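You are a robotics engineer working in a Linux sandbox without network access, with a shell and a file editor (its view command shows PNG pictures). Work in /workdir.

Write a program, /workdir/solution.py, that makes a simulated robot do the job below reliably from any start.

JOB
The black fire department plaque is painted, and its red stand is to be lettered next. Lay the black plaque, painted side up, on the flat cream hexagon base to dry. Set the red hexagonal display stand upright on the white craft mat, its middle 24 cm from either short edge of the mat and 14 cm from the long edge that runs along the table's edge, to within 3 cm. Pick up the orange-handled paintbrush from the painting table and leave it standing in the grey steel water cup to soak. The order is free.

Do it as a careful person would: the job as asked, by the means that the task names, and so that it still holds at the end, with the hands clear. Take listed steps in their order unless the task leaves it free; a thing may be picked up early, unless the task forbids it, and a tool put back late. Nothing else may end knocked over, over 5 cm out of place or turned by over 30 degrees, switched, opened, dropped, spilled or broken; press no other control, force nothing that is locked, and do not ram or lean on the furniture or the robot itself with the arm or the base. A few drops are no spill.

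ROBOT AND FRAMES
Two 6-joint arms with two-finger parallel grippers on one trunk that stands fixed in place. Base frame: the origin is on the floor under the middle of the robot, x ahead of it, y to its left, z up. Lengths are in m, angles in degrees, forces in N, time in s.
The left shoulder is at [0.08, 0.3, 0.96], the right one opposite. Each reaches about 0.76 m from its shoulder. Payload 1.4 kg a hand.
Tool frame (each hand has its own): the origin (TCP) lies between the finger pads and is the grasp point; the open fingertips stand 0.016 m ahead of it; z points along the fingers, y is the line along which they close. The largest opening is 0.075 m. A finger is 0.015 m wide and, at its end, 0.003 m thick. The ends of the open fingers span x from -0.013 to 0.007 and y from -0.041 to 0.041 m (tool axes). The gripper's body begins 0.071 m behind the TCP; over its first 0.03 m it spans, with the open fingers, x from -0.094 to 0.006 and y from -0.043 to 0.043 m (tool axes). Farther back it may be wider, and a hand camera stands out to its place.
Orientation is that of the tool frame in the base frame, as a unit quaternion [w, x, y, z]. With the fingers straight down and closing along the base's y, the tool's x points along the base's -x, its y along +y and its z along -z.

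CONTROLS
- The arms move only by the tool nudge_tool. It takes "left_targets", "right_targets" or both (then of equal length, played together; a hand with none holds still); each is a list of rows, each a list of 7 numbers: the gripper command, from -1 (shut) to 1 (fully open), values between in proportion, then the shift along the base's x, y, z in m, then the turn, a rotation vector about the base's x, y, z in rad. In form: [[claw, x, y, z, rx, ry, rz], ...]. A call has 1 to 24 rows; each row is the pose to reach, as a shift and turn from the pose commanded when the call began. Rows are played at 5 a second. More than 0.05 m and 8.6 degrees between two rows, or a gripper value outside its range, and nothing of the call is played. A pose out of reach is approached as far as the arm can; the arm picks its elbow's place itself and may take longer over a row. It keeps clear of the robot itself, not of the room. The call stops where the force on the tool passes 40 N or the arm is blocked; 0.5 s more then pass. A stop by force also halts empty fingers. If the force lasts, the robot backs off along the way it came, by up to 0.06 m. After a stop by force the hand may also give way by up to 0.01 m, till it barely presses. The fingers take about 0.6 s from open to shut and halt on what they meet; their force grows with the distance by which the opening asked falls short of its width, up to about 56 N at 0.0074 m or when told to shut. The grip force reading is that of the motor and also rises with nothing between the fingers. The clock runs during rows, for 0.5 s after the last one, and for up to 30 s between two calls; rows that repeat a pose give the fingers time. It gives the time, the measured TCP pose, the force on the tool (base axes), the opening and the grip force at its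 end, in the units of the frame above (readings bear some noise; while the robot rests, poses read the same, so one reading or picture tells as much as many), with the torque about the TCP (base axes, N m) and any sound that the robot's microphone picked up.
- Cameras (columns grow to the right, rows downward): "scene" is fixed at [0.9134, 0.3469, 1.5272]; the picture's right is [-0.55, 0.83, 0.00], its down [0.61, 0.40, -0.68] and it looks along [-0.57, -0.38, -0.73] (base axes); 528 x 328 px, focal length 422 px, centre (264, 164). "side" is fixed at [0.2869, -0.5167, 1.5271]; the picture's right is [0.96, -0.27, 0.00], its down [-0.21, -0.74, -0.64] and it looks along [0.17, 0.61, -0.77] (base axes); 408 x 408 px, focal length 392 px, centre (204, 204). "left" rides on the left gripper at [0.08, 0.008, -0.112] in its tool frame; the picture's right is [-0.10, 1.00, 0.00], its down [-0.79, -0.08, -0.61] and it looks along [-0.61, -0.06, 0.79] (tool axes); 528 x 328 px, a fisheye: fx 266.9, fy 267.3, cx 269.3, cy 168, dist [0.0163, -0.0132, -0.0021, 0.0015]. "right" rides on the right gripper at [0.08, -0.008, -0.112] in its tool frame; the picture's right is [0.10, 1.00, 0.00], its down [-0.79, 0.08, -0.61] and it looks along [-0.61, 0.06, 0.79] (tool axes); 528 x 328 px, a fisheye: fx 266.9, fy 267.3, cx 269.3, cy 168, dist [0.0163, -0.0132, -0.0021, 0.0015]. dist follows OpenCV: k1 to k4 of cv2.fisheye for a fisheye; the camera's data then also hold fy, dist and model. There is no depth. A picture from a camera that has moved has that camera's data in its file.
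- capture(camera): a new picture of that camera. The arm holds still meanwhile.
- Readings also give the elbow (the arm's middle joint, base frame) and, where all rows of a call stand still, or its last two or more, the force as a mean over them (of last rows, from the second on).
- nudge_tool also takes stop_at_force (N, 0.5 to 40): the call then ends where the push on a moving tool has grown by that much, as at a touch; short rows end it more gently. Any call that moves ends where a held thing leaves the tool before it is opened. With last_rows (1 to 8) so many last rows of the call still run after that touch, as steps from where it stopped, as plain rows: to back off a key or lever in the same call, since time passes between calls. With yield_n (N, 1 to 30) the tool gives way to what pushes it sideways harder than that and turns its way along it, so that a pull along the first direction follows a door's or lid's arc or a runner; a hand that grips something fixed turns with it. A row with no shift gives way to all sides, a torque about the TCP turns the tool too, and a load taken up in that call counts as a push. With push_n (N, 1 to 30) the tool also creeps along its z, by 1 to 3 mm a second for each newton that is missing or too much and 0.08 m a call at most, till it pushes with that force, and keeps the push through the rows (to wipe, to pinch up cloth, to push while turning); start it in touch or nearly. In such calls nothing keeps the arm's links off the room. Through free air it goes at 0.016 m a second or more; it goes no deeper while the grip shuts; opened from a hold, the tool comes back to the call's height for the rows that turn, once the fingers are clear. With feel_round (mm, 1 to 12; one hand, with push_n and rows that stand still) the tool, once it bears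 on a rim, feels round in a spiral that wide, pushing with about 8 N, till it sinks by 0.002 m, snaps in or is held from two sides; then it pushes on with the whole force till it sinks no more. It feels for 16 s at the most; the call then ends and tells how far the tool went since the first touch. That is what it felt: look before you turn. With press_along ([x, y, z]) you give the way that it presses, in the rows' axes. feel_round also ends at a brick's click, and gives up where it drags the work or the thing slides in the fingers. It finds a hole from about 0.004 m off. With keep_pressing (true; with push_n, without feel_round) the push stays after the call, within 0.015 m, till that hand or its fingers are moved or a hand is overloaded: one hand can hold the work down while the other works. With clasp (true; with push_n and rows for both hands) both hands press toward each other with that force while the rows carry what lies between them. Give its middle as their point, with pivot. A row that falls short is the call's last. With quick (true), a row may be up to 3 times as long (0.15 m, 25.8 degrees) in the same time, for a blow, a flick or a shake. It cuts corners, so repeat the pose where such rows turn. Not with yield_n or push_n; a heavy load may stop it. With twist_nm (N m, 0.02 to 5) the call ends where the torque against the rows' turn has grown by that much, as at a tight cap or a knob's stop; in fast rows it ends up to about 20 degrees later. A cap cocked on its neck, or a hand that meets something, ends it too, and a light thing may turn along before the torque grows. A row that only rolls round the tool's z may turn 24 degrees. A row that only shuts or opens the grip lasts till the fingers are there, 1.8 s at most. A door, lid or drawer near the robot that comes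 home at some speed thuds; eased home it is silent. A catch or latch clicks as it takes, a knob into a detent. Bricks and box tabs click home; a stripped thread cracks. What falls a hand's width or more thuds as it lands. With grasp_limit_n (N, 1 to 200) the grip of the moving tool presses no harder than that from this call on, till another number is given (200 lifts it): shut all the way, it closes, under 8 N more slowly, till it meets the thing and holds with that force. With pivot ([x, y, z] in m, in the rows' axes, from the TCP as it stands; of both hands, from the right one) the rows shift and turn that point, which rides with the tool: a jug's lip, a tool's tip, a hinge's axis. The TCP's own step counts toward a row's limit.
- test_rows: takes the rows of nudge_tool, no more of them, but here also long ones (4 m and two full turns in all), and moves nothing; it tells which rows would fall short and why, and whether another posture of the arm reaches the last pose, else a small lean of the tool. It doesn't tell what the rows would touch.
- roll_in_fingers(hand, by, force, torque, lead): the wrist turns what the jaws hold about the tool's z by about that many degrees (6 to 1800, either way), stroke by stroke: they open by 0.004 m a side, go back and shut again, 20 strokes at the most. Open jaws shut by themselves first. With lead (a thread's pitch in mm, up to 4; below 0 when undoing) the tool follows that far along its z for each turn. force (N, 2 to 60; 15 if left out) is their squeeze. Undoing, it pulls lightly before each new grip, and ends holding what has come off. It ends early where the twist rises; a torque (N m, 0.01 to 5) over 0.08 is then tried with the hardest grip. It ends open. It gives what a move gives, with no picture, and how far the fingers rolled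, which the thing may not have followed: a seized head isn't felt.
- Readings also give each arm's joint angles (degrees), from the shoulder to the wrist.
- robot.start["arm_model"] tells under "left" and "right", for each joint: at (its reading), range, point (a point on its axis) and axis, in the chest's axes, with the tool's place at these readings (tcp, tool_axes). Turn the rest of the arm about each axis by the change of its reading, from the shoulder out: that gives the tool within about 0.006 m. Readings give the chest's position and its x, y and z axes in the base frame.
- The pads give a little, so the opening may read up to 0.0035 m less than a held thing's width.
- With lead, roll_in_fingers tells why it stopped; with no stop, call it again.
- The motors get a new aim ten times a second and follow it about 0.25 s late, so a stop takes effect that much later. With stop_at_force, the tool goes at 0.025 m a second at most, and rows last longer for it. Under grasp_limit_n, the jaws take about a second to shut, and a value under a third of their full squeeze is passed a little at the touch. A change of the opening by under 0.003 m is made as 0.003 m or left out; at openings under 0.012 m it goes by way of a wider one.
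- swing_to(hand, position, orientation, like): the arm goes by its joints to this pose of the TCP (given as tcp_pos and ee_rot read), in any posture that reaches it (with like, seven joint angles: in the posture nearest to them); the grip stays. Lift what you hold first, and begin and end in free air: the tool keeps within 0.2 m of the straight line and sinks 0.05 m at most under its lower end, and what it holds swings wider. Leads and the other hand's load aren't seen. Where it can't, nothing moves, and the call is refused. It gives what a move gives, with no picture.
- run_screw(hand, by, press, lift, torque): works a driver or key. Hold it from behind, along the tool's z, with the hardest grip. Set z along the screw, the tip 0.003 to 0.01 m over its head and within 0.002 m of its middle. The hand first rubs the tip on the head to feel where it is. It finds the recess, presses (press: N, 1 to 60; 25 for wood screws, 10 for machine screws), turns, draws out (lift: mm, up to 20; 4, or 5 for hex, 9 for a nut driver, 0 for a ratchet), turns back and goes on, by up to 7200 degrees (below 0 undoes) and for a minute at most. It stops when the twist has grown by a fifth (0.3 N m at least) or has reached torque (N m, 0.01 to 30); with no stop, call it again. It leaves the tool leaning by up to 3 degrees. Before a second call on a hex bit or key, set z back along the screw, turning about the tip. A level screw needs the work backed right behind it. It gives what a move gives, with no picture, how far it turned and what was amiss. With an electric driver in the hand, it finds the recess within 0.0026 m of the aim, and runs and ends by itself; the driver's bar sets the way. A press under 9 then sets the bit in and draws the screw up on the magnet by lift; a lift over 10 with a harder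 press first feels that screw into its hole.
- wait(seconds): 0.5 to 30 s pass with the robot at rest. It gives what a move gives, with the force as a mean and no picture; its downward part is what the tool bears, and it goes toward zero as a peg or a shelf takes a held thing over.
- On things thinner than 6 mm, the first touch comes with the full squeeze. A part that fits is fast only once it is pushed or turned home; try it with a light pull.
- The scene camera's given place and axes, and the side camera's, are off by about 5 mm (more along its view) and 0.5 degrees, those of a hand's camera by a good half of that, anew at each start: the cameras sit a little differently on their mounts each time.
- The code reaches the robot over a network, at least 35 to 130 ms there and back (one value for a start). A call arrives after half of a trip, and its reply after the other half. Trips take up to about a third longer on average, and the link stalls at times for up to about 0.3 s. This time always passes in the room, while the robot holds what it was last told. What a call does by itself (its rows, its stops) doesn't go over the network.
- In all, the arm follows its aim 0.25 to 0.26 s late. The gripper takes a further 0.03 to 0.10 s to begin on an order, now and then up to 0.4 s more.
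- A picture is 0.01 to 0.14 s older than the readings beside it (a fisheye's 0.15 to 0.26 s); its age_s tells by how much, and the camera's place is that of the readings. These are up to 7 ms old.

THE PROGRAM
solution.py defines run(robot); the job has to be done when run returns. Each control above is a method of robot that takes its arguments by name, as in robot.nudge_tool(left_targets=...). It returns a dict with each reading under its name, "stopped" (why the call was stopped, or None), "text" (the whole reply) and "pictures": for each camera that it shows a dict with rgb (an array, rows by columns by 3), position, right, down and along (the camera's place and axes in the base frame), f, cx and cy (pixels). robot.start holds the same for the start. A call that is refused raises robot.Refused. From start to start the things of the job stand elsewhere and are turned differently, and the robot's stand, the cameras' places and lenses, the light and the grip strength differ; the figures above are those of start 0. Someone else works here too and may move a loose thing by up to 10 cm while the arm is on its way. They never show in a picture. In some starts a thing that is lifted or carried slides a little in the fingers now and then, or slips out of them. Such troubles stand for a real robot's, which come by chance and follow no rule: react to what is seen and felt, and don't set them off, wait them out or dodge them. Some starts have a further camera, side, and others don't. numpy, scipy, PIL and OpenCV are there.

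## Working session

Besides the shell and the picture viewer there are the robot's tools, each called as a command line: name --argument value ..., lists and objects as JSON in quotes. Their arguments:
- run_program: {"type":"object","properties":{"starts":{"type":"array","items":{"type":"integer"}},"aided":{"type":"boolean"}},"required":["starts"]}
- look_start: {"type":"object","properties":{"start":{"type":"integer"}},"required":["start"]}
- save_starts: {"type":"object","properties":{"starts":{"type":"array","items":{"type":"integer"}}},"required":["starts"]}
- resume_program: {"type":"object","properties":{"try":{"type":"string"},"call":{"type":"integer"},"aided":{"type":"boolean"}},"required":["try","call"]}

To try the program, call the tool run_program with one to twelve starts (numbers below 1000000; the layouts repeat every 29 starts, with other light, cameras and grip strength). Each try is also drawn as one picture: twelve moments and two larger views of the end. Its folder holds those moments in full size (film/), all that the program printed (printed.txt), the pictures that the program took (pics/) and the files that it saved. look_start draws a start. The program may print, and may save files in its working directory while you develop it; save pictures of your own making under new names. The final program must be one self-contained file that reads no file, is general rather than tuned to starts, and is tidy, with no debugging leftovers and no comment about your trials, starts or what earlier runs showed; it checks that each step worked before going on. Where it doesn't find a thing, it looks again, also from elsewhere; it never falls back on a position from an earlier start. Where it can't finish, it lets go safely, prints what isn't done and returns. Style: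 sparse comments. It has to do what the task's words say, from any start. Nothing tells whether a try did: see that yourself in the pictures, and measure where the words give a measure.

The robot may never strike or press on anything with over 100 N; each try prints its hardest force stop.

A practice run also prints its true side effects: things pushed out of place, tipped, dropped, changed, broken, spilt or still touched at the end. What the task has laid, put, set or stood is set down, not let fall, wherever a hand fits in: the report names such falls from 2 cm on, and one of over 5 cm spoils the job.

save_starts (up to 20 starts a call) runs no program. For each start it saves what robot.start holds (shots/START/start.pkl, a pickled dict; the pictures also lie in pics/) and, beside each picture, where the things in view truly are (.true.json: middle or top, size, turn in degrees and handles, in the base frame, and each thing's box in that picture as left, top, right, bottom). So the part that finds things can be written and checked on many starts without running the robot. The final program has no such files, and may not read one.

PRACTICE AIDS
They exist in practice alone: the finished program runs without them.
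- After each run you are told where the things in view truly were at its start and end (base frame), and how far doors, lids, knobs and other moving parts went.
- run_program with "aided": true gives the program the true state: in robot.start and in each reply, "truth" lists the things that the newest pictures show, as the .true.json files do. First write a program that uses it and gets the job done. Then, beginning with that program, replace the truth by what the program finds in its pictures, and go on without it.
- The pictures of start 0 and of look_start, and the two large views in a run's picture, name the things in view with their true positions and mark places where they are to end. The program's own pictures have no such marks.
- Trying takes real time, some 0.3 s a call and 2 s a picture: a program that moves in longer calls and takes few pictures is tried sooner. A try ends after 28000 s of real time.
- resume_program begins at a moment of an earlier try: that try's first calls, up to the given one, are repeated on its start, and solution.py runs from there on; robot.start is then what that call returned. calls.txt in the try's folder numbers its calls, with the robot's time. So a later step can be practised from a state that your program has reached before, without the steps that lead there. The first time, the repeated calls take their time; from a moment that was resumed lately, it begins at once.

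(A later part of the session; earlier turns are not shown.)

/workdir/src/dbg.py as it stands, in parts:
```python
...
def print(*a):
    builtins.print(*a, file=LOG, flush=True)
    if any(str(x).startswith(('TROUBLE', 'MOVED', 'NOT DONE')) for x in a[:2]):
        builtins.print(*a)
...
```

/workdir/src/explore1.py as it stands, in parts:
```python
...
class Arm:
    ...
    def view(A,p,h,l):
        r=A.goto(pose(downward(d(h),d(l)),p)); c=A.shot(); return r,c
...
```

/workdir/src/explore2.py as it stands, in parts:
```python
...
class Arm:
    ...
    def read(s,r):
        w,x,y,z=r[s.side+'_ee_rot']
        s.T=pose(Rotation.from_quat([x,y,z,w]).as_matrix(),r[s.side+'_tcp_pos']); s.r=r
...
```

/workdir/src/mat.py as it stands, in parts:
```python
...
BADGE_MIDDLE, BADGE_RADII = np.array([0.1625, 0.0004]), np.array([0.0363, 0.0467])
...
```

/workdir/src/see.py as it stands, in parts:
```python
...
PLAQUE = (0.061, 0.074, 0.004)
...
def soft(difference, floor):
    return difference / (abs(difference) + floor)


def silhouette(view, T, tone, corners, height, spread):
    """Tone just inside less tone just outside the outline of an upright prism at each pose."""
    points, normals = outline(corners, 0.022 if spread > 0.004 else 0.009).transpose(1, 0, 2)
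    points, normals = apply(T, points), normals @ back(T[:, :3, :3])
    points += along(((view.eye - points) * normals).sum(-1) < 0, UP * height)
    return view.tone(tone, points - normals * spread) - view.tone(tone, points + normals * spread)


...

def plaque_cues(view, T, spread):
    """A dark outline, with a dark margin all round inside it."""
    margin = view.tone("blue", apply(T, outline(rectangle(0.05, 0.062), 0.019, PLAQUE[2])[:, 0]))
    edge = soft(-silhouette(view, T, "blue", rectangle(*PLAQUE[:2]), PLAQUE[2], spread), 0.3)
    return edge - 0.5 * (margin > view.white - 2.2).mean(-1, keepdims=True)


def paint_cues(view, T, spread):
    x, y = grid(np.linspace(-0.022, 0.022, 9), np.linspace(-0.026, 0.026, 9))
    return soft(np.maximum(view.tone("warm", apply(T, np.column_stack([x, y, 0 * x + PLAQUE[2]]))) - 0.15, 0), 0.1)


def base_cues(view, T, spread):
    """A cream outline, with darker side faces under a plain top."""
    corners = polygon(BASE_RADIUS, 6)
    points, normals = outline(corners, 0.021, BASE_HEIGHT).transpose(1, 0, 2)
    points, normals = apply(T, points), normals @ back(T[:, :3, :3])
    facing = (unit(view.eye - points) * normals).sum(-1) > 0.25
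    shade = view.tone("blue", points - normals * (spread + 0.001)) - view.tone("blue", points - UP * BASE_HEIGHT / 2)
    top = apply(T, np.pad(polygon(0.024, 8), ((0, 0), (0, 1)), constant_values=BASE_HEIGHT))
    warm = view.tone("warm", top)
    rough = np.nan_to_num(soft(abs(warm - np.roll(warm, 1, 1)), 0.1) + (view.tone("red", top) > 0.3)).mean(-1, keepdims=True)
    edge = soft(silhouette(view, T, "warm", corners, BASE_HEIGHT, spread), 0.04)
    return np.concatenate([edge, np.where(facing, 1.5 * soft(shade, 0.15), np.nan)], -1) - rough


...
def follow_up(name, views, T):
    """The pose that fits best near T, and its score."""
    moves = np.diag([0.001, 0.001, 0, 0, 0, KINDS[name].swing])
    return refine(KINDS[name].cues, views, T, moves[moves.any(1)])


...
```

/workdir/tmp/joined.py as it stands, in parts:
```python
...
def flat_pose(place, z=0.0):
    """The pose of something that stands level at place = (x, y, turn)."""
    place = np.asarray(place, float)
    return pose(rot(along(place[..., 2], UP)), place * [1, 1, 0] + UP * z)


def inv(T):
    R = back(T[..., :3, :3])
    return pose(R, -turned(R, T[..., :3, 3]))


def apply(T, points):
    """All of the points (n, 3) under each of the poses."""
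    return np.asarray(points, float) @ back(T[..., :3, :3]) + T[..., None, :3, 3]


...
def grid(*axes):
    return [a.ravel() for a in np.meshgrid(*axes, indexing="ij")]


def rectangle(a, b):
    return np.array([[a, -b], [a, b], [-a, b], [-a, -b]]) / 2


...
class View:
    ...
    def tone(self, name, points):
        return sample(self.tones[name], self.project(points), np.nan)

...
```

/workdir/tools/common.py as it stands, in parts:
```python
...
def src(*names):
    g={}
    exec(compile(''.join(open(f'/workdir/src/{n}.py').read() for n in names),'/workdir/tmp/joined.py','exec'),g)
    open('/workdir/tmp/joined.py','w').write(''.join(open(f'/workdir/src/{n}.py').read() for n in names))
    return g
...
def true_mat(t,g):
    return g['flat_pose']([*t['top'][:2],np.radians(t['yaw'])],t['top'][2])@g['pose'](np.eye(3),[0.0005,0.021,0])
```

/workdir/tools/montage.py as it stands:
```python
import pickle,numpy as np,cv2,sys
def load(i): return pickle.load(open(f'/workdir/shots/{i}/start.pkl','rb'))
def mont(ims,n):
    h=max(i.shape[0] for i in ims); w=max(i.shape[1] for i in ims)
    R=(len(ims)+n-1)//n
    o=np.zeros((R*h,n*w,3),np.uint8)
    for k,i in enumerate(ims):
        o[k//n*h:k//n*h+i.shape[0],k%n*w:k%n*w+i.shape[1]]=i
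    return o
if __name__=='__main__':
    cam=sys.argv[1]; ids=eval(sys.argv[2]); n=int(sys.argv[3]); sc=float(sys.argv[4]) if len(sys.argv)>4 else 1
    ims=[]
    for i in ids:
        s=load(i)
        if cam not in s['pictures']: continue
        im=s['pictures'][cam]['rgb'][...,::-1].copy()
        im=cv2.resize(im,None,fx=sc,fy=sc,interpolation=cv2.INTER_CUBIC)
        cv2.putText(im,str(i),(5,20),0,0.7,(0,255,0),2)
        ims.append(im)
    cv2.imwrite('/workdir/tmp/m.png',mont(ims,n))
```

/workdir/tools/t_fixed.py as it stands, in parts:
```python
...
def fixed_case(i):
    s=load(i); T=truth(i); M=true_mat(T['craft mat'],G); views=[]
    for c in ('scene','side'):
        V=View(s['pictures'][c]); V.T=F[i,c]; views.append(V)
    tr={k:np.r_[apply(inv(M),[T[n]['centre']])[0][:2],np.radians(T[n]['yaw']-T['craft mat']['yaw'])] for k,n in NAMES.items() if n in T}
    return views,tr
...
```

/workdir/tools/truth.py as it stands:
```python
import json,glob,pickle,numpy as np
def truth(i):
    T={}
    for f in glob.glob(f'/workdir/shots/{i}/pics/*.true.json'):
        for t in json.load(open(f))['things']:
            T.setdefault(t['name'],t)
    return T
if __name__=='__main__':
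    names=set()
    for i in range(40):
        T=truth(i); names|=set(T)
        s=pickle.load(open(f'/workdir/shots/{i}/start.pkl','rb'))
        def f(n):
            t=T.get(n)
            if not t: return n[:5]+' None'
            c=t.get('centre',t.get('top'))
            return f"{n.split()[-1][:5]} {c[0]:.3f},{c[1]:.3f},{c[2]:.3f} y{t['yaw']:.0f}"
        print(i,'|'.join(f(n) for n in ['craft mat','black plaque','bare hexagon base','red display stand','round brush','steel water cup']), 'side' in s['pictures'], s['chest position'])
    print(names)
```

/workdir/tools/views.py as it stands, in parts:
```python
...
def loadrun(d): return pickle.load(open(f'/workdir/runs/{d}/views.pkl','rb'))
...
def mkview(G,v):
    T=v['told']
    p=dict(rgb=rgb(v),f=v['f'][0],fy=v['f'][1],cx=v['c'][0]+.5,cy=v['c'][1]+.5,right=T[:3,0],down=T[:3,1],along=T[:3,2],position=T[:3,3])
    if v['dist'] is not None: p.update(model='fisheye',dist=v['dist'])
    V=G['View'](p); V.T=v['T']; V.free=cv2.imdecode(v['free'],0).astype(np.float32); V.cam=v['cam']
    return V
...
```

```bash
cd /workdir; cat tools/common.py tools/views.py tools/t_see.py tools/t_single.py tools/t_fixed.py; ls runs; cat runs/008_start3/log.txt | head -120
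```

```text
import sys,glob,json,pickle,os
sys.path[:0]=['/workdir/tools']
from montage import *
from truth import truth
def src(*names):
    g={}
    exec(compile(''.join(open(f'/workdir/src/{n}.py').read() for n in names),'/workdir/tmp/joined.py','exec'),g)
    open('/workdir/tmp/joined.py','w').write(''.join(open(f'/workdir/src/{n}.py').read() for n in names))
    return g
def runpic(f):
    p=json.load(open(f[:-4]+'.json')); p['rgb']=cv2.imread(f)[...,::-1].copy(); return p
def true_mat(t,g):
    return g['flat_pose']([*t['top'][:2],np.radians(t['yaw'])],t['top'][2])@g['pose'](np.eye(3),[0.0005,0.021,0])
import sys; sys.path[:0]=['/workdir/tools']
from common import *
def loadrun(d): return pickle.load(open(f'/workdir/runs/{d}/views.pkl','rb'))
def rgb(v): return cv2.imdecode(v['jpg'],1)
def mkview(G,v):
    T=v['told']
    p=dict(rgb=rgb(v),f=v['f'][0],fy=v['f'][1],cx=v['c'][0]+.5,cy=v['c'][1]+.5,right=T[:3,0],down=T[:3,1],along=T[:3,2],position=T[:3,3])
    if v['dist'] is not None: p.update(model='fisheye',dist=v['dist'])
    V=G['View'](p); V.T=v['T']; V.free=cv2.imdecode(v['free'],0).astype(np.float32); V.cam=v['cam']
    return V
if __name__=='__main__':
    D=loadrun(sys.argv[1]); ids=eval(sys.argv[2]); n=int(sys.argv[3]); sc=float(sys.argv[4]) if len(sys.argv)>4 else 1
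    ims=[]
    for i in ids:
        if i>=len(D['views']): break
        v=D['views'][i]; im=cv2.resize(rgb(v)[...,::-1],None,fx=sc,fy=sc,interpolation=cv2.INTER_CUBIC if sc>1 else cv2.INTER_AREA)
        cv2.putText(im,f"{i} {v['cam']} {v['label']}",(5,16),0,0.5,(0,255,0),1); ims.append(im)
    cv2.imwrite('/workdir/tmp/m.png',mont(ims,n))
import sys,time; sys.path[:0]=['/workdir/tools']
from views import *
G=src('kin','cam','mat','arm','see'); globals().update({k:v for k,v in G.items() if not k.startswith('__')})
np.set_printoptions(precision=1,suppress=True,linewidth=200)
PER={'plaque':180,'base':60,'stand':60,'brush':180,'cup':1e-6}
def err(name,T,t):
    c=T[:2,3]; tc=t[:2]; yaw=np.arctan2(T[1,0],T[0,0])
    if name=='brush': c=c-0.02*T[:2,0]; tc=tc-0.02*level(t[2])[:2]
    return np.r_[(c-tc)*1e3,wrap(np.degrees(yaw-t[2]),PER[name])]
def report(name,views,t):
    t0=time.time(); fits=search(name,views,WORKTOP); T,s=fits[0]
    other=[f[1] for f in fits if length(err(name,f[0],t)[:2])>20]
    wrong=[f[0][:2,3]*1e3 for f in fits if length(err(name,f[0],t)[:2])>20]
    e=err(name,T,t); out=f"{name[:3]} {e} {s:.2f}/{max(other+[0]):.2f}"+(' @%d,%d'%tuple(wrong[0]) if wrong and other[0]>0.6*s else '')+(' BAD' if length(e[:2])>8 else '')
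    Tt=flat_pose(t[:3])
    if name=='stand':
        base=T@flat_pose([0,0,-np.radians(wrap(np.degrees(np.arctan2(T[1,0],T[0,0])-t[2])-e[2],360))])
        sc=judge(frame_cues,views,base@flat_pose([[0,0,k*np.pi/3] for k in range(6)]))[0]; out+=f" fr {max(sc[0],sc[3]):.2f}/{max(sc[[1,2,4,5]]):.2f}"
    if name=='brush':
        sg=np.sign(T[:2,0]@level(t[2])[:2]); out+=f" tip {sg*judge(bristle_cues,views,T[None])[0][0]:.2f}"
    if name=='plaque': out+=f" paint {judge(paint_cues,views,T[None])[0][0]:.2f}"
    return out+f" {time.time()-t0:.0f}s"
if __name__=='__main__':
    names=sys.argv[1].split(',')
    for d in sys.argv[2:]:
        D=loadrun(d); vs=[v for v in D['views'] if v['label']=='survey'][2:]
        views=[mkview(G,v) for v in vs]
        print(d,' | '.join(report(n,views,vs[-1]['truth'][n]) for n in names),flush=True)
import sys,time; sys.path[:0]=['/workdir/tools']
from t_see import *
Z={'plaque':.002,'base':.007,'stand':.037,'brush':.004,'cup':.043}
R={};W={}
for d in sys.argv[1:]:
    D=loadrun(d)
    for i,v in enumerate(D['views']):
        if v['dist'] is None: continue
        V=mkview(G,v)
        for name in KINDS:
            t=v['truth'][name].copy(); t[:2]+=[.0015,-.0015] if d<'009' else 0
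            if abs(t[3]-Z[name])>.003: continue
            if name=='base' and v['truth']['plaque'][3]>.01: continue
            T=flat_pose(t[:3]); sight=judge(KINDS[name].cues,[V],T[None])[1][0]
            if sight<0.35 or (v['label'] not in('survey',name) and name not in ('cup','base')): continue
            Tf,s=follow_up(name,[V],T); e=err(name,Tf,t)
            fits=search(name,[V],np.clip([t[:2]-.15,t[:2]+.15],*WORKTOP)); best=fits[0]
            other=max([f[1] for f in fits if length(err(name,f[0],t)[:2])>20]+[0])
            if length(err(name,best[0],t)[:2])>8 or other>0.8*s and name=='plaque':
                im=V.rgb[...,::-1].astype(np.uint8).copy()
                for T,c in ((Tf,(0,255,0)),([f for f in fits if length(err(name,f[0],t)[:2])>8][0][0],(255,0,255))):
                    M={'plaque':outline(rectangle(*PLAQUE[:2]),.005,.004),'base':outline(polygon(.042,6),.005,.014),'cup':outline(polygon(.041,20),.005,.088),'stand':outline(polygon(.05,6),.005,.014),'brush':outline(rectangle(.18,.008),.005)}[name][:,0]
                    for p in V.project(apply(T,M)): cv2.circle(im,tuple(np.round(p).astype(int)),1,c,-1)
                cv2.putText(im,f"{d[-8:]} {i} {s:.2f}/{best[1]:.2f}",(5,322),0,0.7,(0,255,255),2); W.setdefault(name,[]).append(cv2.resize(im,None,fx=.6,fy=.6,interpolation=cv2.INTER_AREA))
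            R.setdefault((name,v['label']==name),[]).append((s,other,length(e[:2]),abs(e[2]),sight,length(err(name,best[0],t)[:2])>8))
np.set_printoptions(precision=2)
for k in sorted(R):
    a=np.array(R[k]); print(k,len(a),'true',np.percentile(a[:,0],[0,5,50]),'false',np.percentile(a[:,1],[50,95,100]),'err',np.percentile(a[:,2],[50,95,100]),'yaw',np.percentile(a[:,3],[50,100]),'wrong',int(a[:,5].sum()))

cv2.imwrite('tmp/m.png',mont(sum([w[::max(1,len(w)//10)][:10] for w in W.values()],[]),5))
import sys,time; sys.path[:0]=['/workdir/tools']
from t_see import *
NAMES = {'plaque': 'black plaque', 'base': 'bare hexagon base', 'stand': 'red display stand', 'brush': 'round brush', 'cup': 'steel water cup'}
F=pickle.load(open('tmp/fixed.pkl','rb'))
def fixed_case(i):
    s=load(i); T=truth(i); M=true_mat(T['craft mat'],G); views=[]
    for c in ('scene','side'):
        V=View(s['pictures'][c]); V.T=F[i,c]; views.append(V)
    tr={k:np.r_[apply(inv(M),[T[n]['centre']])[0][:2],np.radians(T[n]['yaw']-T['craft mat']['yaw'])] for k,n in NAMES.items() if n in T}
    return views,tr
if __name__=='__main__':
    names=sys.argv[1].split(',')
    for i in eval(sys.argv[2]):
        views,tr=fixed_case(i)
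        print(i,' | '.join(report(n,views,tr[n])[:-3] for n in names if n in tr),flush=True)
003_start0
004_start0
005_start0
006_start0
007_start0
007_start1
007_start2
007_start3
008_start3
008_start4
008_start5
[6 7s] fingers 67 [-4.1  0.7  2.9  0.  -0.  -0.1]
[6 7s] look#2 l placed 383/544 innov [ 3.8  0.6  4.3 -0.3  2.3 -1.1] res [ 0. -0.  0.  0.  0. -0.]
[8 9s] fingers 58 [-3.9  0.7  2.6  0.1 -0.  -0.1]
[8 9s] look#3 l placed 327/462 innov [-0.  -0.2 -1.3  0.2 -0.1 -0.1] res [-0.1 -0.4 -0.5  0.1 -0.1 -0. ]
[10 12s] fingers 44 [-4.3  0.7  3.   0.  -0.  -0.1]
[10 12s] look#4 l placed 329/463 innov [-1.3 -1.   0.4 -0.1  0.  -0.4] res [-0.6 -0.4  0.  -0.  -0.  -0.2]
[12 14s] fingers 43 [-4.1  0.8  2.6 -0.  -0.  -0. ]
[12 14s] look#5 l placed 351/527 innov [ 0.5 -0.7  0.9 -0.3  0.  -0.1] res [ 0.3 -0.3  0.5 -0.1  0.  -0.1]
[15 20s] fingers 64 [-0.7 -2.1 -2.2  0.   0.   0. ]
[15 20s] look#6 r placed 426/616 innov [ 1.3 -8.4  5.6 -1.  -0.1 -0.6] res [-0. -0.  0.  0. -0. -0.]
[17 22s] fingers 65 [-0.5 -2.1 -2.3  0.   0.   0. ]
[17 22s] look#7 r placed 314/544 innov [-2.2  3.1  0.1 -0.1 -0.   0.1] res [-0.8  0.8  0.3 -0.  -0.1 -0. ]
[19 24s] fingers 60 [-0.7 -2.  -1.9 -0.  -0.   0. ]
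[19 24s] look#8 r placed 390/591 innov [-0.6 -0.2 -0.2  0.4  0.2  0.3] res [-0.2 -0.4 -0.3  0.2  0.1  0.1]
[21 27s] fingers 61 [-0.8 -2.  -1.7  0.   0.   0. ]
[21 27s] look#9 r placed 327/573 innov [-2.   2.2 -1.8  0.4  0.1 -0.1] res [-1.4  0.1 -2.2  0.3  0.1 -0.1]
[24 30s] PLAN plaque 0.1 left lean 0 A to [ 41.8 105.   14. ]
[26 33s] fingers 62 [-4.1  0.8  2.6  0.   0.  -0.1]
[26 33s] look#12 l placed 269/390 innov [-1.4  2.5 -1.2  0.3  0.   0.2] res [-0.7  0.6 -0.8  0.2 -0.1  0.1]
[28 34s] fingers 65 [-4.2  0.7  2.8  0.  -0.  -0.1]
[28 34s] look#13 l placed 235/335 innov [ 0.   1.1 -0.6  0.1  0.2  0.1] res [ 0.   0.6 -0.3  0.   0.1  0.1]
[30 37s] down -0.6 -0.7 11.9 lag 5.1 5.1
[31 38s] down 0.1 -0.1 6.3 lag 4.6 5.1
[32 39s] down 0.2 -0.0 1.2 lag 4.8 5.1
[33 40s] down -0.0 -0.1 -1.2 lag 6.4 5.1
[34 41s] down -0.0 0.0 -1.6 lag 10.0 5.1
[34 41s] touch -1.6
[34 41s] at goal [-0.   0.  -1.6 -0.  -0.2 -0.1]
[35 41s] fingers 59 [-4.1  0.7  2.6  0.  -0.  -0.1]
[35 41s] look#14 l placed 187/284 innov [-0.4 -0.2  0.9 -0.   0.1 -0.2] res [-0.2  0.1  0.4  0.   0.1 -0.1]
[36 43s] opening 60.2
      truth: plaque now [ 34.1 -99.4 -71.   24.    0. ] was [  35.5 -102.2  -71.     2.     0. ]
[38 44s] look#15 l placed 237/346 innov [-0.  -0.1 -1.3  0.   0.1 -0.1] res [-0.1  0.  -0.7  0.1  0.1 -0.1]
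[38 44s] HELD plaque true-expected [-1.   3.2 -1.5] tilt 0.0 exp 0.4 xaxis 0.1 open 0.0602
      truth: plaque now [  41.8  103.5 -120.    47.     0. ] was [ 34.1 -99.4 -71.   24.    0. ]
[40 48s] look#16 l placed 293/417 innov [ 0.8 -2.4  1.6  0.1 -0.1 -0.2] res [ 0.1 -1.2  0.8  0.1 -0.1 -0.1]
[40 48s] HELD plaque true-expected [-0.9  1.2 -0.8] tilt 0.0 exp 0.4 xaxis 0.4 open 0.0602
[44 50s] down -0.2 0.4 10.9 lag 6.1 7.0
[45 51s] down 0.1 0.1 4.8 lag 5.7 7.0
[46 52s] down -0.2 0.2 0.5 lag 7.0 7.0
[47 53s] down -0.1 0.4 0.3 lag 10.8 7.0
[48 54s] send l 2 [ 2.8 -1.3 14.1  0.3 -1.   0.1] [-1.7, 0.2, 4.8] None {}
[48 54s] down 0.1 0.5 -0.5 lag 14.1 7.0
[48 54s] touch -0.5
[48 54s] at goal [ 0.1  0.5 -0.5  0.1 -0.2 -0.2]
[49 56s] send l 3 [ 2.3 -1.3 16.   0.5 -1.  -0.1] [-0.7, -0.3, 0.4] None {}
[50 57s] send l 3 [ 2.5 -1.6 16.   0.5 -1.  -0.1] [0.9, -0.2, 0.5] None {}
      truth: plaque now [  41.1  107.1 -120.    16.     0. ] was [  41.8  103.5 -120.    47.     0. ]
[53 60s] fingers 67 [-4.   0.7  2.9  0.  -0.1 -0.1]
[53 60s] look#19 l placed 320/446 innov [-0.  -1.2  0.   0.2 -0.1 -0.1] res [ 0.  -0.9  0.1  0.1 -0.  -0.1]
[53 60s] PLAN brush 1.95 left lean 20 B to [140.   0.   0.]
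[55 66s] look#20 l placed 320/434 innov [-2.4  2.1 -1.3 -0.2  0.2  0.1] res [-1.6  0.8 -0.7 -0.1  0.   0.1]
[57 68s] look#21 l placed 270/376 innov [-1.3  0.1 -0.2 -0.2  0.1 -0.1] res [-0.9  0.1 -0.1 -0.1  0.1 -0. ]
[59 70s] down -1.0 0.3 11.2 lag 6.9 6.9
[60 72s] down -1.1 -0.7 3.9 lag 4.6 6.9
[61 72s] down 0.8 -0.1 2.0 lag 6.8 6.9
[62 73s] down 0.7 -0.4 0.5 lag 9.3 6.9
[63 74s] down 0.6 0.2 0.1 lag 12.9 6.9
[63 74s] touch 0.1
[63 74s] at goal [ 0.6  0.2  0.1 -0.1 -0.   0.1]
[64 74s] look#22 l placed 232/326 innov [-1.3  0.2  0.6 -0.1  0.  -0.1] res [-1.   0.1  0.3 -0.1  0.  -0. ]
[65 77s] opening 7.7
      truth: brush now [169.8  16.6 -97.   24.    0. ] was [174.8  17.3 -97.    4.    0. ]
[67 78s] look#23 l placed 258/360 innov [-0.8  0.4 -1.2 -0.1  0.1  0. ] res [-0.7  0.3 -0.7 -0.1  0.1  0. ]
[67 78s] HELD brush true-expected [-1.4  0.7 -1.3] tilt 0.0 exp 0.5 xaxis -0.4 open 0.0077
      truth: brush now [140.1   2.4 -80.   33.    0. ] was [169.8  16.6 -97.   24.    0. ]
[69 81s] look#24 l placed 356/515 innov [-0.2  1.5  0.5 -0.  -0.2  0.1] res [-0.3  1.   0.2 -0.  -0.1  0.1]
[69 81s] HELD brush true-expected [-0.7  1.6 -1.8] tilt 0.0 exp 0.3 xaxis -0.2 open 0.0077
[71 83s] down 0.9 0.1 11.2 lag 7.3 7.6
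[72 84s] down -0.7 -0.2 5.3 lag 6.3 7.6
[73 86s] down 0.1 -0.6 1.1 lag 7.2 7.6
[74 86s] down 0.1 -0.4 0.1 lag 10.2 7.6
[75 87s] down 0.0 -0.4 -0.3 lag 13.8 7.6
[75 87s] touch -0.3
[75 87s] at goal [ 0.  -0.4 -0.3 -0.   0.   0.1]
[77 90s] send l 3 [-7.   5.5 14.   1.   1.6 -0.3] [0.0, 0.1, 7.0] None {}
      truth: brush now [137.3   1.  -86.    4.    0. ] was [140.1   2.4 -80.   33.    0. ]
[80 93s] look#25 l placed 399/546 innov [-0.4  0.5 -1.6  0.   0.   0.1] res [-0.4  0.5 -1.2  0.   0.   0.1]
[80 93s] PLAN brush 0.22 left lean 0 B to [ 451.4 -100.8   89.2]
[82 95s] look#26 l placed 331/451 innov [-0.  -2.   0.4  0.2 -0.1 -0.1] res [-0.3 -1.4  0.   0.1 -0.1 -0. ]
[84 96s] look#27 l placed 268/380 innov [-0.3 -1.3  0.3  0.1 -0.1 -0. ] res [-0.3 -1.   0.2  0.1 -0.1 -0. ]
[86 99s] down 3.7 1.6 12.8 lag 4.6 4.6
[87 100s] down -0.7 0.1 5.1 lag -2.2 4.6
[88 101s] down 1.0 0.7 3.3 lag 6.0 4.6
[89 102s] down 2.5 1.3 1.7 lag 8.5 4.6
[90 103s] down 2.5 1.5 -0.5 lag 10.3 4.6
[90 103s] touch -0.5
[90 103s] at goal [ 2.5  1.5 -0.5  0.3 -0.6 -0.1]
[91 103s] look#28 l placed 204/303 innov [-0.7 -0.7  0.7  0.  -0.1 -0.1] res [-0.5 -0.6  0.5  0.  -0.  -0. ]
[92 105s] opening 6.4
      truth: brush now [133.8   0.3 -86.   28.    0. ] was [137.3   1.  -86.    4.    0. ]
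[94 107s] look#29 l placed 266/389 innov [-0.5 -0.4 -1.4 -0.   0.1  0. ] res [-0.3 -0.5 -0.8 -0.   0.   0. ]
[94 107s] HELD brush true-expected [-1.8 -0.9 -1.2] tilt 0.0 exp 0.4 xaxis -0.2 open 0.0064
[96 114s] send l 9 [  2.2   1.5 -19.4   1.2   1.8   0.6] [9.2, -6.6, -1.1] None {}
      truth: brush now [ 441.4  -96.6 -101.   169.    83. ] was [133.8   0.3 -86.   28.    0. ]
[98 117s] fingers 55 [-0.5 -2.1 -2.6 -0.  -0.1  0.1]
[98 117s] look#30 r placed 357/529 innov [0.1 0.6 0.6 0.  0.5 0.2] res [ 0.4  0.5  0.4 -0.   0.2  0.1]
[99 117s] look#31 l NOT 0/0 innov [0. 0. 0. 0. 0. 0.] res [0. 0. 0. 0. 0. 0.]
[101 117s] HELD brush true-expected [-3.6  3.5 -9.9] tilt 83.0 exp 83.8 xaxis 73.5 open 0.0064
[102 119s] send l 6 [  2.1   0.8 -14.1   0.7   1.1   0.6] [7.5, -6.2, -0.3] None {}
[103 120s] send l 3 [  2.    0.8 -15.    0.6   1.3   0.5] [4.4, -4.4, -0.6] None {}
[106 125s] down -0.6 -0.3 8.1 lag 8.4 12.8
[107 126s] down 1.3 0.2 7.6 lag 12.8 12.8
[108 127s] send l 3 [ 2.5 -2.1 22.2 -1.6 -1.9  0.1] [4.5, -3.6, 0.4] None {}
[108 127s] down 1.4 0.4 7.3 lag 22.2 12.8
[108 127s] touch 7.3
[108 127s] at goal [ 1.4  0.4  7.3  0.  -1.1  0.2]
[109 128s] send l 3 [ 1.  -0.6 14.2 -0.9 -1.1  0.1] [-2.3, 3.3, 2.3] None {}
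[110 130s] send l 3 [ 1.1 -0.6 14.1 -0.9 -1.1  0.1] [-0.8, 0.0, 0.8] None {}
[112 133s] send l 5 [ -0.2   1.1 -15.1   0.7   0.6  -0.4] [5.2, -4.9, -3.7] None {}
      truth: brush now [ 449.1 -102.9 -106.    75.    62. ] was [ 442.1  -95.9 -100.   170.    83. ]
[113 133s] fingers 50 [-0.5 -2.1 -2.5 -0.  -0.   0.1]
[113 133s] look#34 r placed 337/519 innov [ 1.3  1.4 -0.5  0.4 -0.1  0.1] res [ 0.3  0.7 -0.6  0.2 -0.   0.1]
[117 141s] PLAN stand 0.21 left lean 35 A to [  0.  -24.5   0. ]
[119 144s] look#37 l placed 73/134 innov [ 1.1 -0.4  1.6 -0.1 -0.5 -0.2] res [ 0.5 -1.1  1.3 -0.1 -0.3 -0.1]
[121 146s] look#38 l placed 78/164 innov [ 0.4 -2.   0.6  0.1 -0.4 -0.4] res [ 0.2 -1.6  1.   0.  -0.4 -0.4]
[124 149s] at goal [ 0.  -0.4 -0.3 -0.1 -0.1  0.1]
[125 149s] look#39 l placed 78/161 innov [ 0.4 -0.4  1.8 -0.1 -0.3 -0.2] res [ 0.4 -0.5  1.4 -0.1 -0.3 -0.2]
[126 152s] opening 30.7
      truth: stand now [-113.   129.7    9.    61.     1. ] was [-108.8  132.5    9.    37.     0. ]
```

View /workdir/start0/pics/000_scene.png

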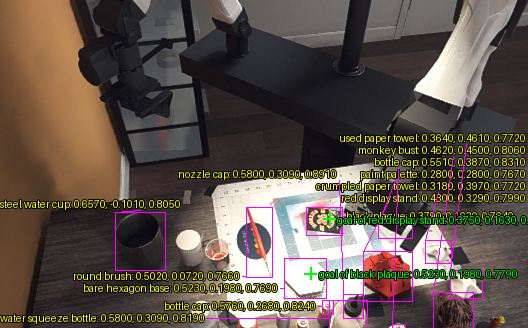

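View /workdir/start0/pics/000_side.png

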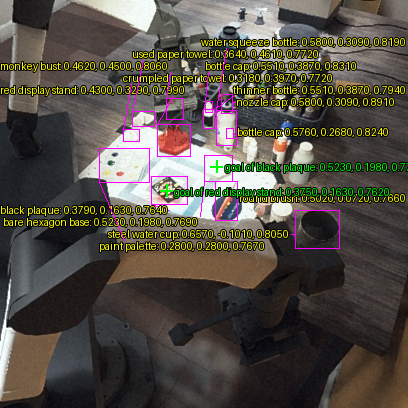

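```bash
cd /workdir; cat > tools/layouts.py <<'E'
import sys; sys.path[:0]=['/workdir/tools']
from common import *
G=src('kin','cam','mat'); globals().update({k:v for k,v in G.items() if not k.startswith('__')})
NAMES = {'plaque': 'black plaque', 'base': 'bare hexagon base', 'stand': 'red display stand', 'brush': 'round brush', 'cup': 'steel water cup'}
for i in range(29):
    T=truth(i); m=T['craft mat']; M=true_mat(m,G)
    s=f"{i:2d} mat {m['top'][0]:.2f} {m['top'][1]:.2f} {m['yaw']:4.0f} |"
    for k,n in NAMES.items():
        if n in T:
            p=apply(inv(M),[T[n]['centre']])[0]*1e3
            s+=f" {k[:3]} {p[0]:4.0f} {p[1]:4.0f} {(T[n]['yaw']-m['yaw']+180)%360-180:4.0f} |"
    print(s, 'side' in load(i)['pictures'])
T=truth(0); M=true_mat(T['craft mat'],G)
for n,t in T.items():
    c=t.get('centre') or t.get('top'); print(n, np.round(apply(inv(M),[c])[0]*1e3), np.round(np.array(t.get('size',[0]))*1e3))
E
python tools/layouts.py; python tools/views.py 008_start3 "[2,3,4,5,6,7,8,9,10,11,13,14,15,16,21,23,29,30,31,34]" 4 0.75
```

```text
 0 mat 0.38 0.16  -45 | pla    2  -18 -110 | bas   79  108    0 | sta  -79  135    9 | bru  154    4   96 | cup  386   -8  -97 | True
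 1 mat 0.48 0.15  -90 | pla   -2 -109 -151 | bas   80  109    0 | sta -102  133   -8 | bru  160    9  104 | cup  405  -51  126 | True
 2 mat 0.41 0.06  -45 | pla   25  -21  153 | bas   55   98  -91 | sta -105  136    2 | bru  131  -56   74 | cup  403  -87  -26 | True
 3 mat 0.38 0.16  -45 | pla   37 -104  -71 | bas   43  103  -56 | sta -107  131    9 | bru  176   16  -97 | cup  449 -125 -175 | True
 4 mat 0.38 0.09  -45 | pla   24   17 -175 | bas   79  108    0 | sta  -79  135    9 | bru  154  -94 -101 | cup  413  -12  -18 | True
 5 mat 0.41 0.06  -45 | pla   29  -21  166 | bas   80  109    0 | sta  -72  128 -179 | bru  168  -73   85 | cup  410  -88  132 | True
 6 mat 0.34 0.13  -45 | pla   17  -83   57 | bas   79  110    0 | sta  -78  136    9 | bru  161    3   92 | cup  324 -116   50 | True
 7 mat 0.34 0.13  -45 | pla  -20 -124  -88 | bas   79  110    0 | sta  -78  136    9 | bru  159  -25   88 | cup  435 -112   33 | True
 8 mat 0.38 0.09  -45 | pla  -27  -15  179 | bas  107   44   92 | sta  -79  135    9 | bru  178  -90   27 | cup  374  -42   93 | True
 9 mat 0.41 0.13  -45 | pla   36  -47  -56 | bas  113  108 -104 | sta  -78  136    9 | bru  127  -64  -81 | cup  390  -78   54 | True
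10 mat 0.38 0.16  -45 | pla   15    4   54 | bas   37  113  -89 | sta  -79  135    9 | bru  172  -49   98 | cup  329 -104  -72 | True
11 mat 0.38 0.09  -45 | pla   55  -95   99 | bas   79  108    0 | sta -110  132   90 | bru  168   50  -84 | cup  189 -117  -32 | True
12 mat 0.41 0.06  -45 | pla   60 -107  -49 | bas  135   86  -87 | sta -102  132  170 | bru  194 -101  -70 | cup  322  -70   15 | True
13 mat 0.45 0.09  -45 | pla    2  -58  -24 | bas   80  109    0 | sta -119  127   -2 | bru  159 -111  -41 | cup  371 -102    2 | True
14 mat 0.38 0.09  -45 | pla   24  -38   -4 | bas   79  108    0 | sta -114  129 -169 | bru  159   15  145 | cup  422    3   11 | True
15 mat 0.38 0.09  -45 | pla   24  -79 -175 | bas   51  128 -175 | sta  -79  135    9 | bru  120  -29  113 | cup  446  -66    8 | True
16 mat 0.34 0.13  -45 | pla   12  -70   38 | bas   79  110    0 | sta  -78  136    9 | bru  159   16  145 | cup  410 -114  -81 | True
17 mat 0.38 0.09  -45 | pla   40  -44  -94 | bas   26  104   73 | sta -102  135    5 | bru  156  -41   83 | cup  373  -83  153 | True
18 mat 0.41 0.13  -45 | pla  -15  -28 -163 | bas   79  110    0 | sta  -78  136    9 | bru  141  -48  -65 | cup  398  -51  111 | True
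19 mat 0.34 0.13  -45 | pla   -5  -76   68 | bas   70  103  173 | sta -109  131   93 | bru   94  -57   80 | cup  306  -81   64 | True
20 mat 0.41 0.06  -45 | pla   74  -64  -62 | bas   80  109    0 | sta  -78  136    9 | bru  178   25   91 | cup  426 -107  155 | True
21 mat 0.38 0.09  -45 | pla   -3  -50 -136 | bas  115  116  -90 | sta  -67  133   -4 | bru  130  -42 -122 | cup  395  -25  -86 | True
22 mat 0.38 0.16  -45 | pla   24  -44  -30 | bas   79  108    0 | sta  -79  135    9 | bru  137  -25 -114 | cup  460 -112  103 | True
23 mat 0.38 0.09  -45 | pla   31   19  -97 | bas   79  108    0 | sta  -79  135    9 | bru  159   15  145 | cup  412    7  -74 | True
24 mat 0.38 0.09  -45 | pla   43  -63  131 | bas   38  108   -6 | sta  -79  135    9 | bru  146  -74   84 | cup  364 -112   80 | True
25 mat 0.45 0.09  -45 | pla   14  -36 -103 | bas   70  103  -43 | sta  -78  136    9 | bru  177   -3  -95 | cup  433  -97 -156 | True
26 mat 0.38 0.09  -45 | pla   86   -6   31 | bas  115  112 -170 | sta  -79  135    9 | bru  176  -46  -83 | cup  411  -29  176 | True
27 mat 0.38 0.16  -45 | pla   -7   -3   44 | bas   48  101  144 | sta  -79  135    9 | bru  141  -83  100 | cup  414  -70  126 | True
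28 mat 0.45 0.02  -45 | pla   71 -111 -139 | bas   48  118   96 | sta -116  132   -9 | bru  147  -13  -92 | cup  289  -66  -82 | True
black plaque [  2. -18.   2.] [61. 74.  4.]
bare hexagon base [ 79. 108.   7.] [84. 73. 14.]
red display stand [-79. 135.  37.] [102.  89.  75.]
craft mat [ -0. -21.   0.] [170. 190.]
round brush [154.   4.   4.] [180.   9.   9.]
steel water cup [386.  -8.  43.] [82. 82. 90.]
crumpled paper towel [-206.  104.   10.] [0.]
paint palette [-150.   -5.    5.] [115. 115.  11.]
nozzle cap [ 41. 227. 129.] [29. 28. 50.]
bottle cap [-34. 262.  69.] [22. 22. 30.]
monkey bust [-142.  243.   44.] [65. 71. 92.]
used paper towel [-219.  182.   10.] [0.]
water squeeze bottle [ 41. 227.  57.] [ 54.  53. 119.]
thinner bottle [-34. 262.  32.] [32. 32. 68.]
black bottle cap [-178.  230.    4.] [21. 21. 12.]
```

View /workdir/tmp/m.png

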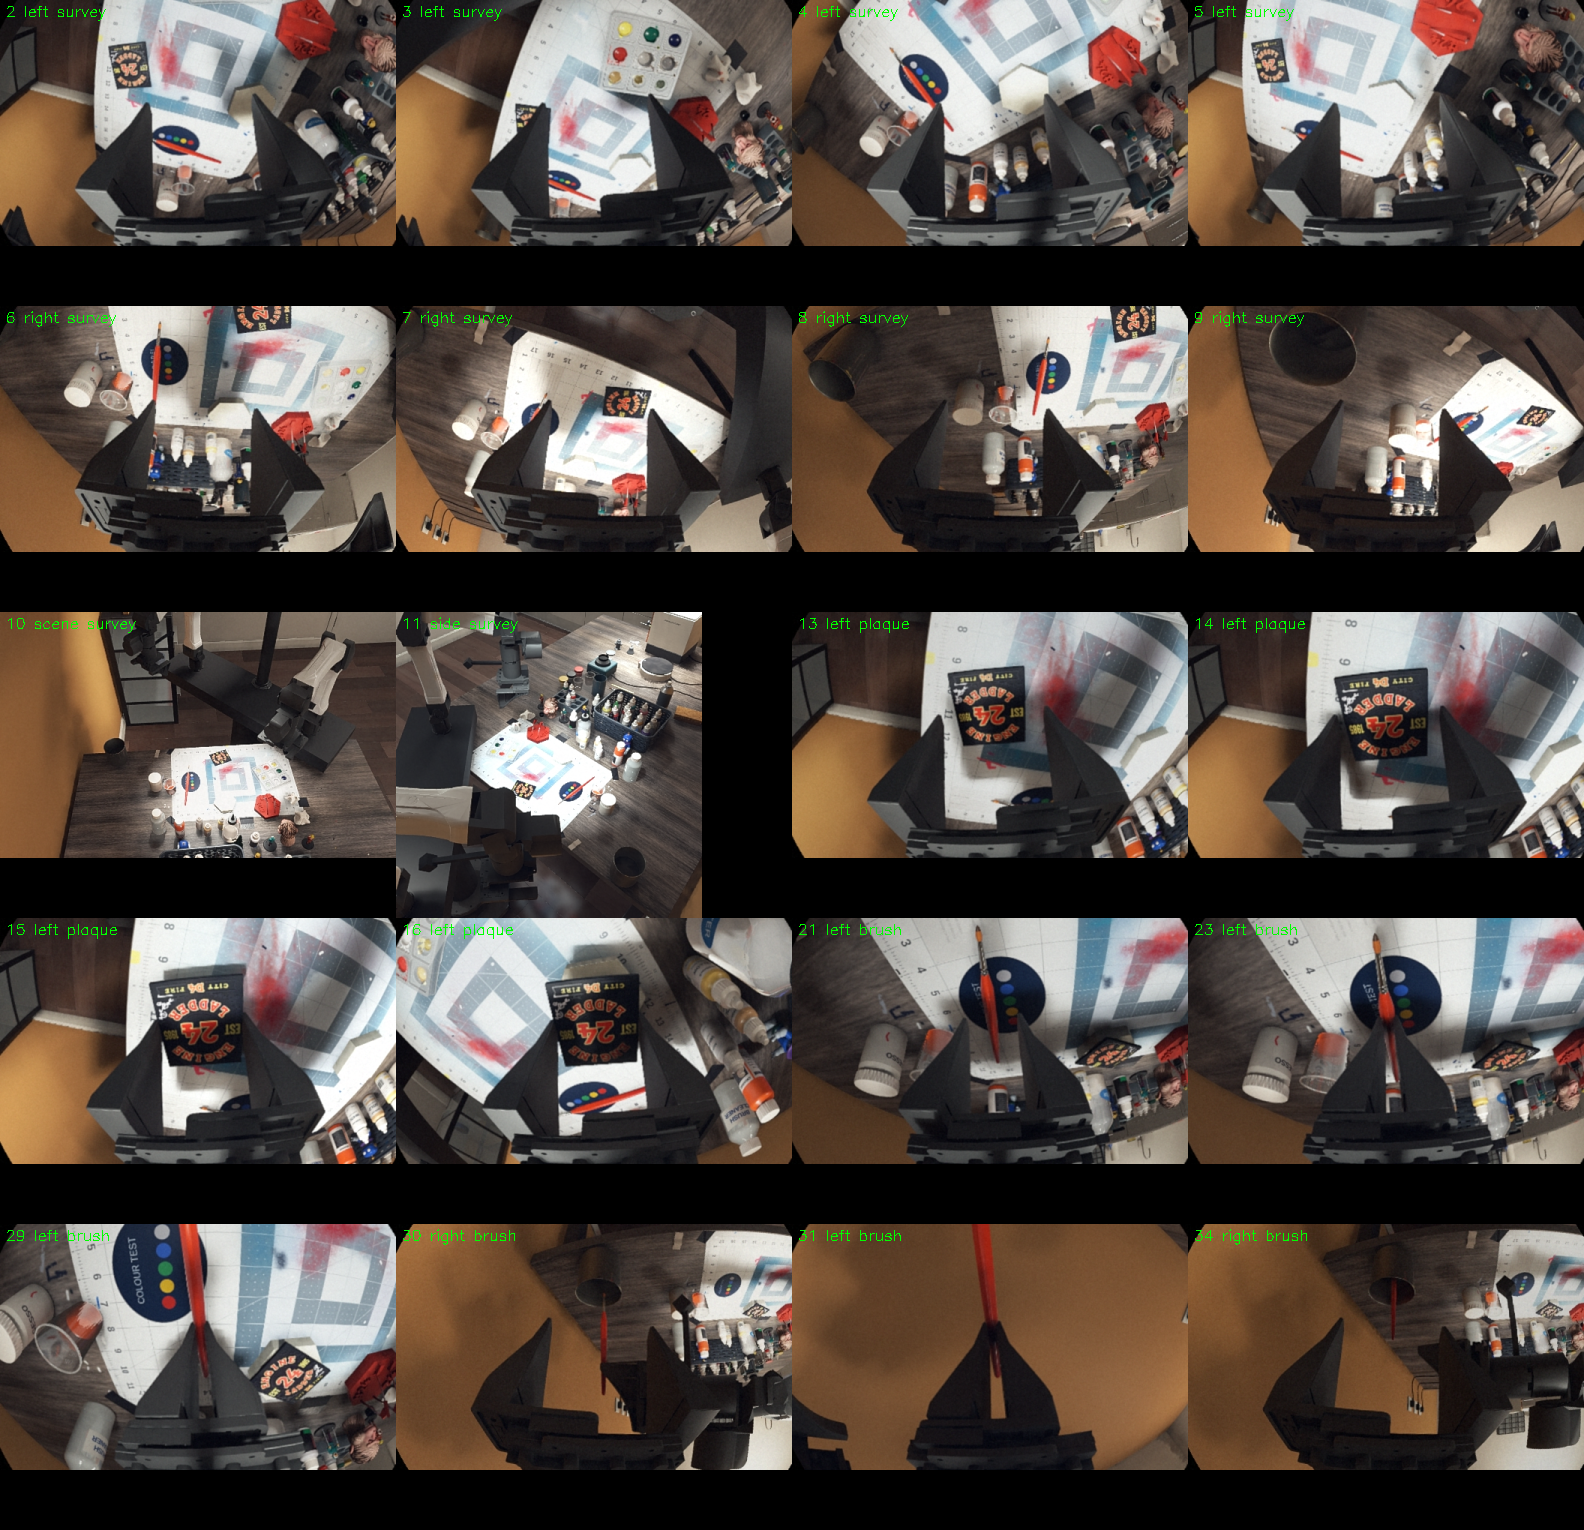

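```bash
cd /workdir; python - <<'E'
s=open('src/see.py').read()
a=s.index('def plaque_cues'); b=s.index('def base_cues')
s=s[:a]+'''def paint_cues(view, T, spread):
    x, y = grid(np.linspace(-0.022, 0.022, 7), np.linspace(-0.026, 0.026, 7))
    face = apply(T, np.column_stack([x, y, 0 * x + PLAQUE[2]]))
    return soft(np.maximum(view.tone("warm", face) - 0.15, 0), 0.1)


def plaque_cues(view, T, spread):
    """A dark outline round a face that is partly, but not all, in warm paint."""
    edge = soft(-silhouette(view, T, "blue", rectangle(*PLAQUE[:2]), PLAQUE[2], spread), 0.3)
    if spread > 0.004:
        return edge
    paint = paint_cues(view, T, spread)
    paint = (np.nansum(paint, -1) + 0.3) / (np.isfinite(paint).sum(-1) + 1)
    return edge - (2 * np.maximum(0.15 - paint, 0) + np.maximum(paint - 0.55, 0))[:, None]


'''+s[b:]
open('src/see.py','w').write(s)
E
cat > tmp/t1.py <<'E'
import sys; sys.path[:0]=['/workdir/tools']
from t_fixed import *
import glob
np.set_printoptions(precision=2)
P=[]
for i in range(40):
    views,tr=fixed_case(i)
    T,s=follow_up('plaque',views,flat_pose(tr['plaque']))
    P.append([[np.nanmean(paint_cues(v,X[None],0)) for X in (T,flat_pose([*BADGE_MIDDLE,0]),flat_pose(tr['stand']))] for v in views])
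P=np.array(P); print(np.nanpercentile(P,[0,10,50,90,100],axis=0).reshape(5,-1))
P=[]
for d in ['007_start0','007_start1','007_start2','008_start3','008_start4','008_start5']:
    D=loadrun(d)
    for v in D['views']:
        if v['dist'] is None or v['truth']['plaque'][3]>.005: continue
        V=mkview(G,v); tr=v['truth']
        c=[paint_cues(V,X[None],0) for X in (flat_pose(tr['plaque'][:3]),flat_pose([*BADGE_MIDDLE,0]),flat_pose(tr['stand'][:3]))]
        P.append([np.nanmean(x) if np.isfinite(x).mean()>.6 else np.nan for x in c])
print(np.nanpercentile(P,[0,10,50,90,100],axis=0))
E
python tmp/t1.py 2>&1 | grep -v Warn; python tools/t_see.py plaque 007_start0 007_start1 007_start2 008_start3 008_start4 008_start5
```

```text
[[0.   0.02 0.72 0.   0.   0.53]
 [0.2  0.04 0.77 0.18 0.03 0.78]
 [0.44 0.11 0.85 0.38 0.07 0.83]
 [0.57 0.2  0.86 0.55 0.21 0.86]
 [0.62 0.23 0.87 0.58 0.25 0.87]]
[[0.04 0.07 0.49]
 [0.19 0.09 0.72]
 [0.32 0.13 0.84]
 [0.43 0.27 0.86]
 [0.57 0.46 0.86]]
007_start0 pla [ 2.5 -3.2 -0.3] 0.56/0.31 paint 0.17 1s
007_start1 pla [ 2.4 -2.5  0.1] 0.55/0.25 paint 0.28 1s
007_start2 pla [ 1.3 -2.9  0.3] 0.60/0.29 paint 0.34 1s
008_start3 pla [ 1.7 -1.3 -0.6] 0.57/0.26 paint 0.30 2s
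008_start4 pla [ 2.3 -3.   0.2] 0.58/0.33 paint 0.26 2s
008_start5 pla [ 1.5 -2.9  0.2] 0.58/0.30 paint 0.40 2s
```

```bash
cd /workdir; sed -i 's/edge - (2 \* np.maximum(0.15 - paint, 0) + np.maximum(paint - 0.55, 0))/edge - (np.maximum(0.18 - paint, 0) + 1.5 * np.maximum(paint - 0.62, 0))/' src/see.py
sed -i 's/for name in KINDS:/for name in os.environ.get("N","plaque,base,stand,brush,cup").split(","):/' tools/t_single.py
N=plaque python tools/t_single.py 007_start0 007_start1 007_start2 008_start3 008_start4 008_start5; python tools/t_fixed.py plaque "range(40)" | awk '{print $(NF-2), $(NF-1), $NF}' | tr '\n' ';'
```

```text
('plaque', False) 36 true [0.33 0.38 0.46] false [0.22 0.3  0.33] err [1.7  2.64 3.58] yaw [0.  1.2] wrong 0
('plaque', True) 19 true [0.39 0.41 0.48] false [0.25 0.31 0.46] err [ 1.62  5.08 25.76] yaw [0.6 0.6] wrong 2
0.43/0.23 paint 0.30;@162,-1 paint 0.27;0.53/0.18 paint 0.37;0.43/0.20 paint 0.32;@26,-12 paint 0.22;0.44/0.19 paint 0.45;0.37/0.16 paint 0.28;@-174,198 paint 0.41;0.49/0.11 paint 0.31;0.48/0.13 paint 0.31;0.41/0.19 paint 0.33;0.52/0.24 paint 0.38;0.48/0.16 paint 0.40;0.44/0.15 paint 0.40;0.43/0.24 paint 0.46;0.50/0.08 paint 0.29;0.38/0.22 paint 0.12;0.47/0.25 paint 0.41;0.40/0.14 paint 0.39;0.53/0.10 paint 0.39;@161,2 paint 0.44;@162,-2 paint 0.43;0.35/0.16 paint 0.15;0.49/0.22 paint 0.19;0.44/0.17 paint 0.41;0.52/0.27 paint 0.39;0.44/0.23 paint 0.10;0.38/0.12 paint 0.16;0.45/0.26 paint 0.47;0.44/0.24 paint 0.38;0.42/0.20 paint 0.30;0.46/0.22 paint 0.48;0.39/0.14 paint 0.23;@26,-12 paint 0.34;0.52/0.20 paint 0.35;0.54/0.20 paint 0.21;0.39/0.14 paint 0.35;0.50/0.19 paint 0.33;@-76,163 paint 0.08;0.52/0.21 paint 0.26;
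```

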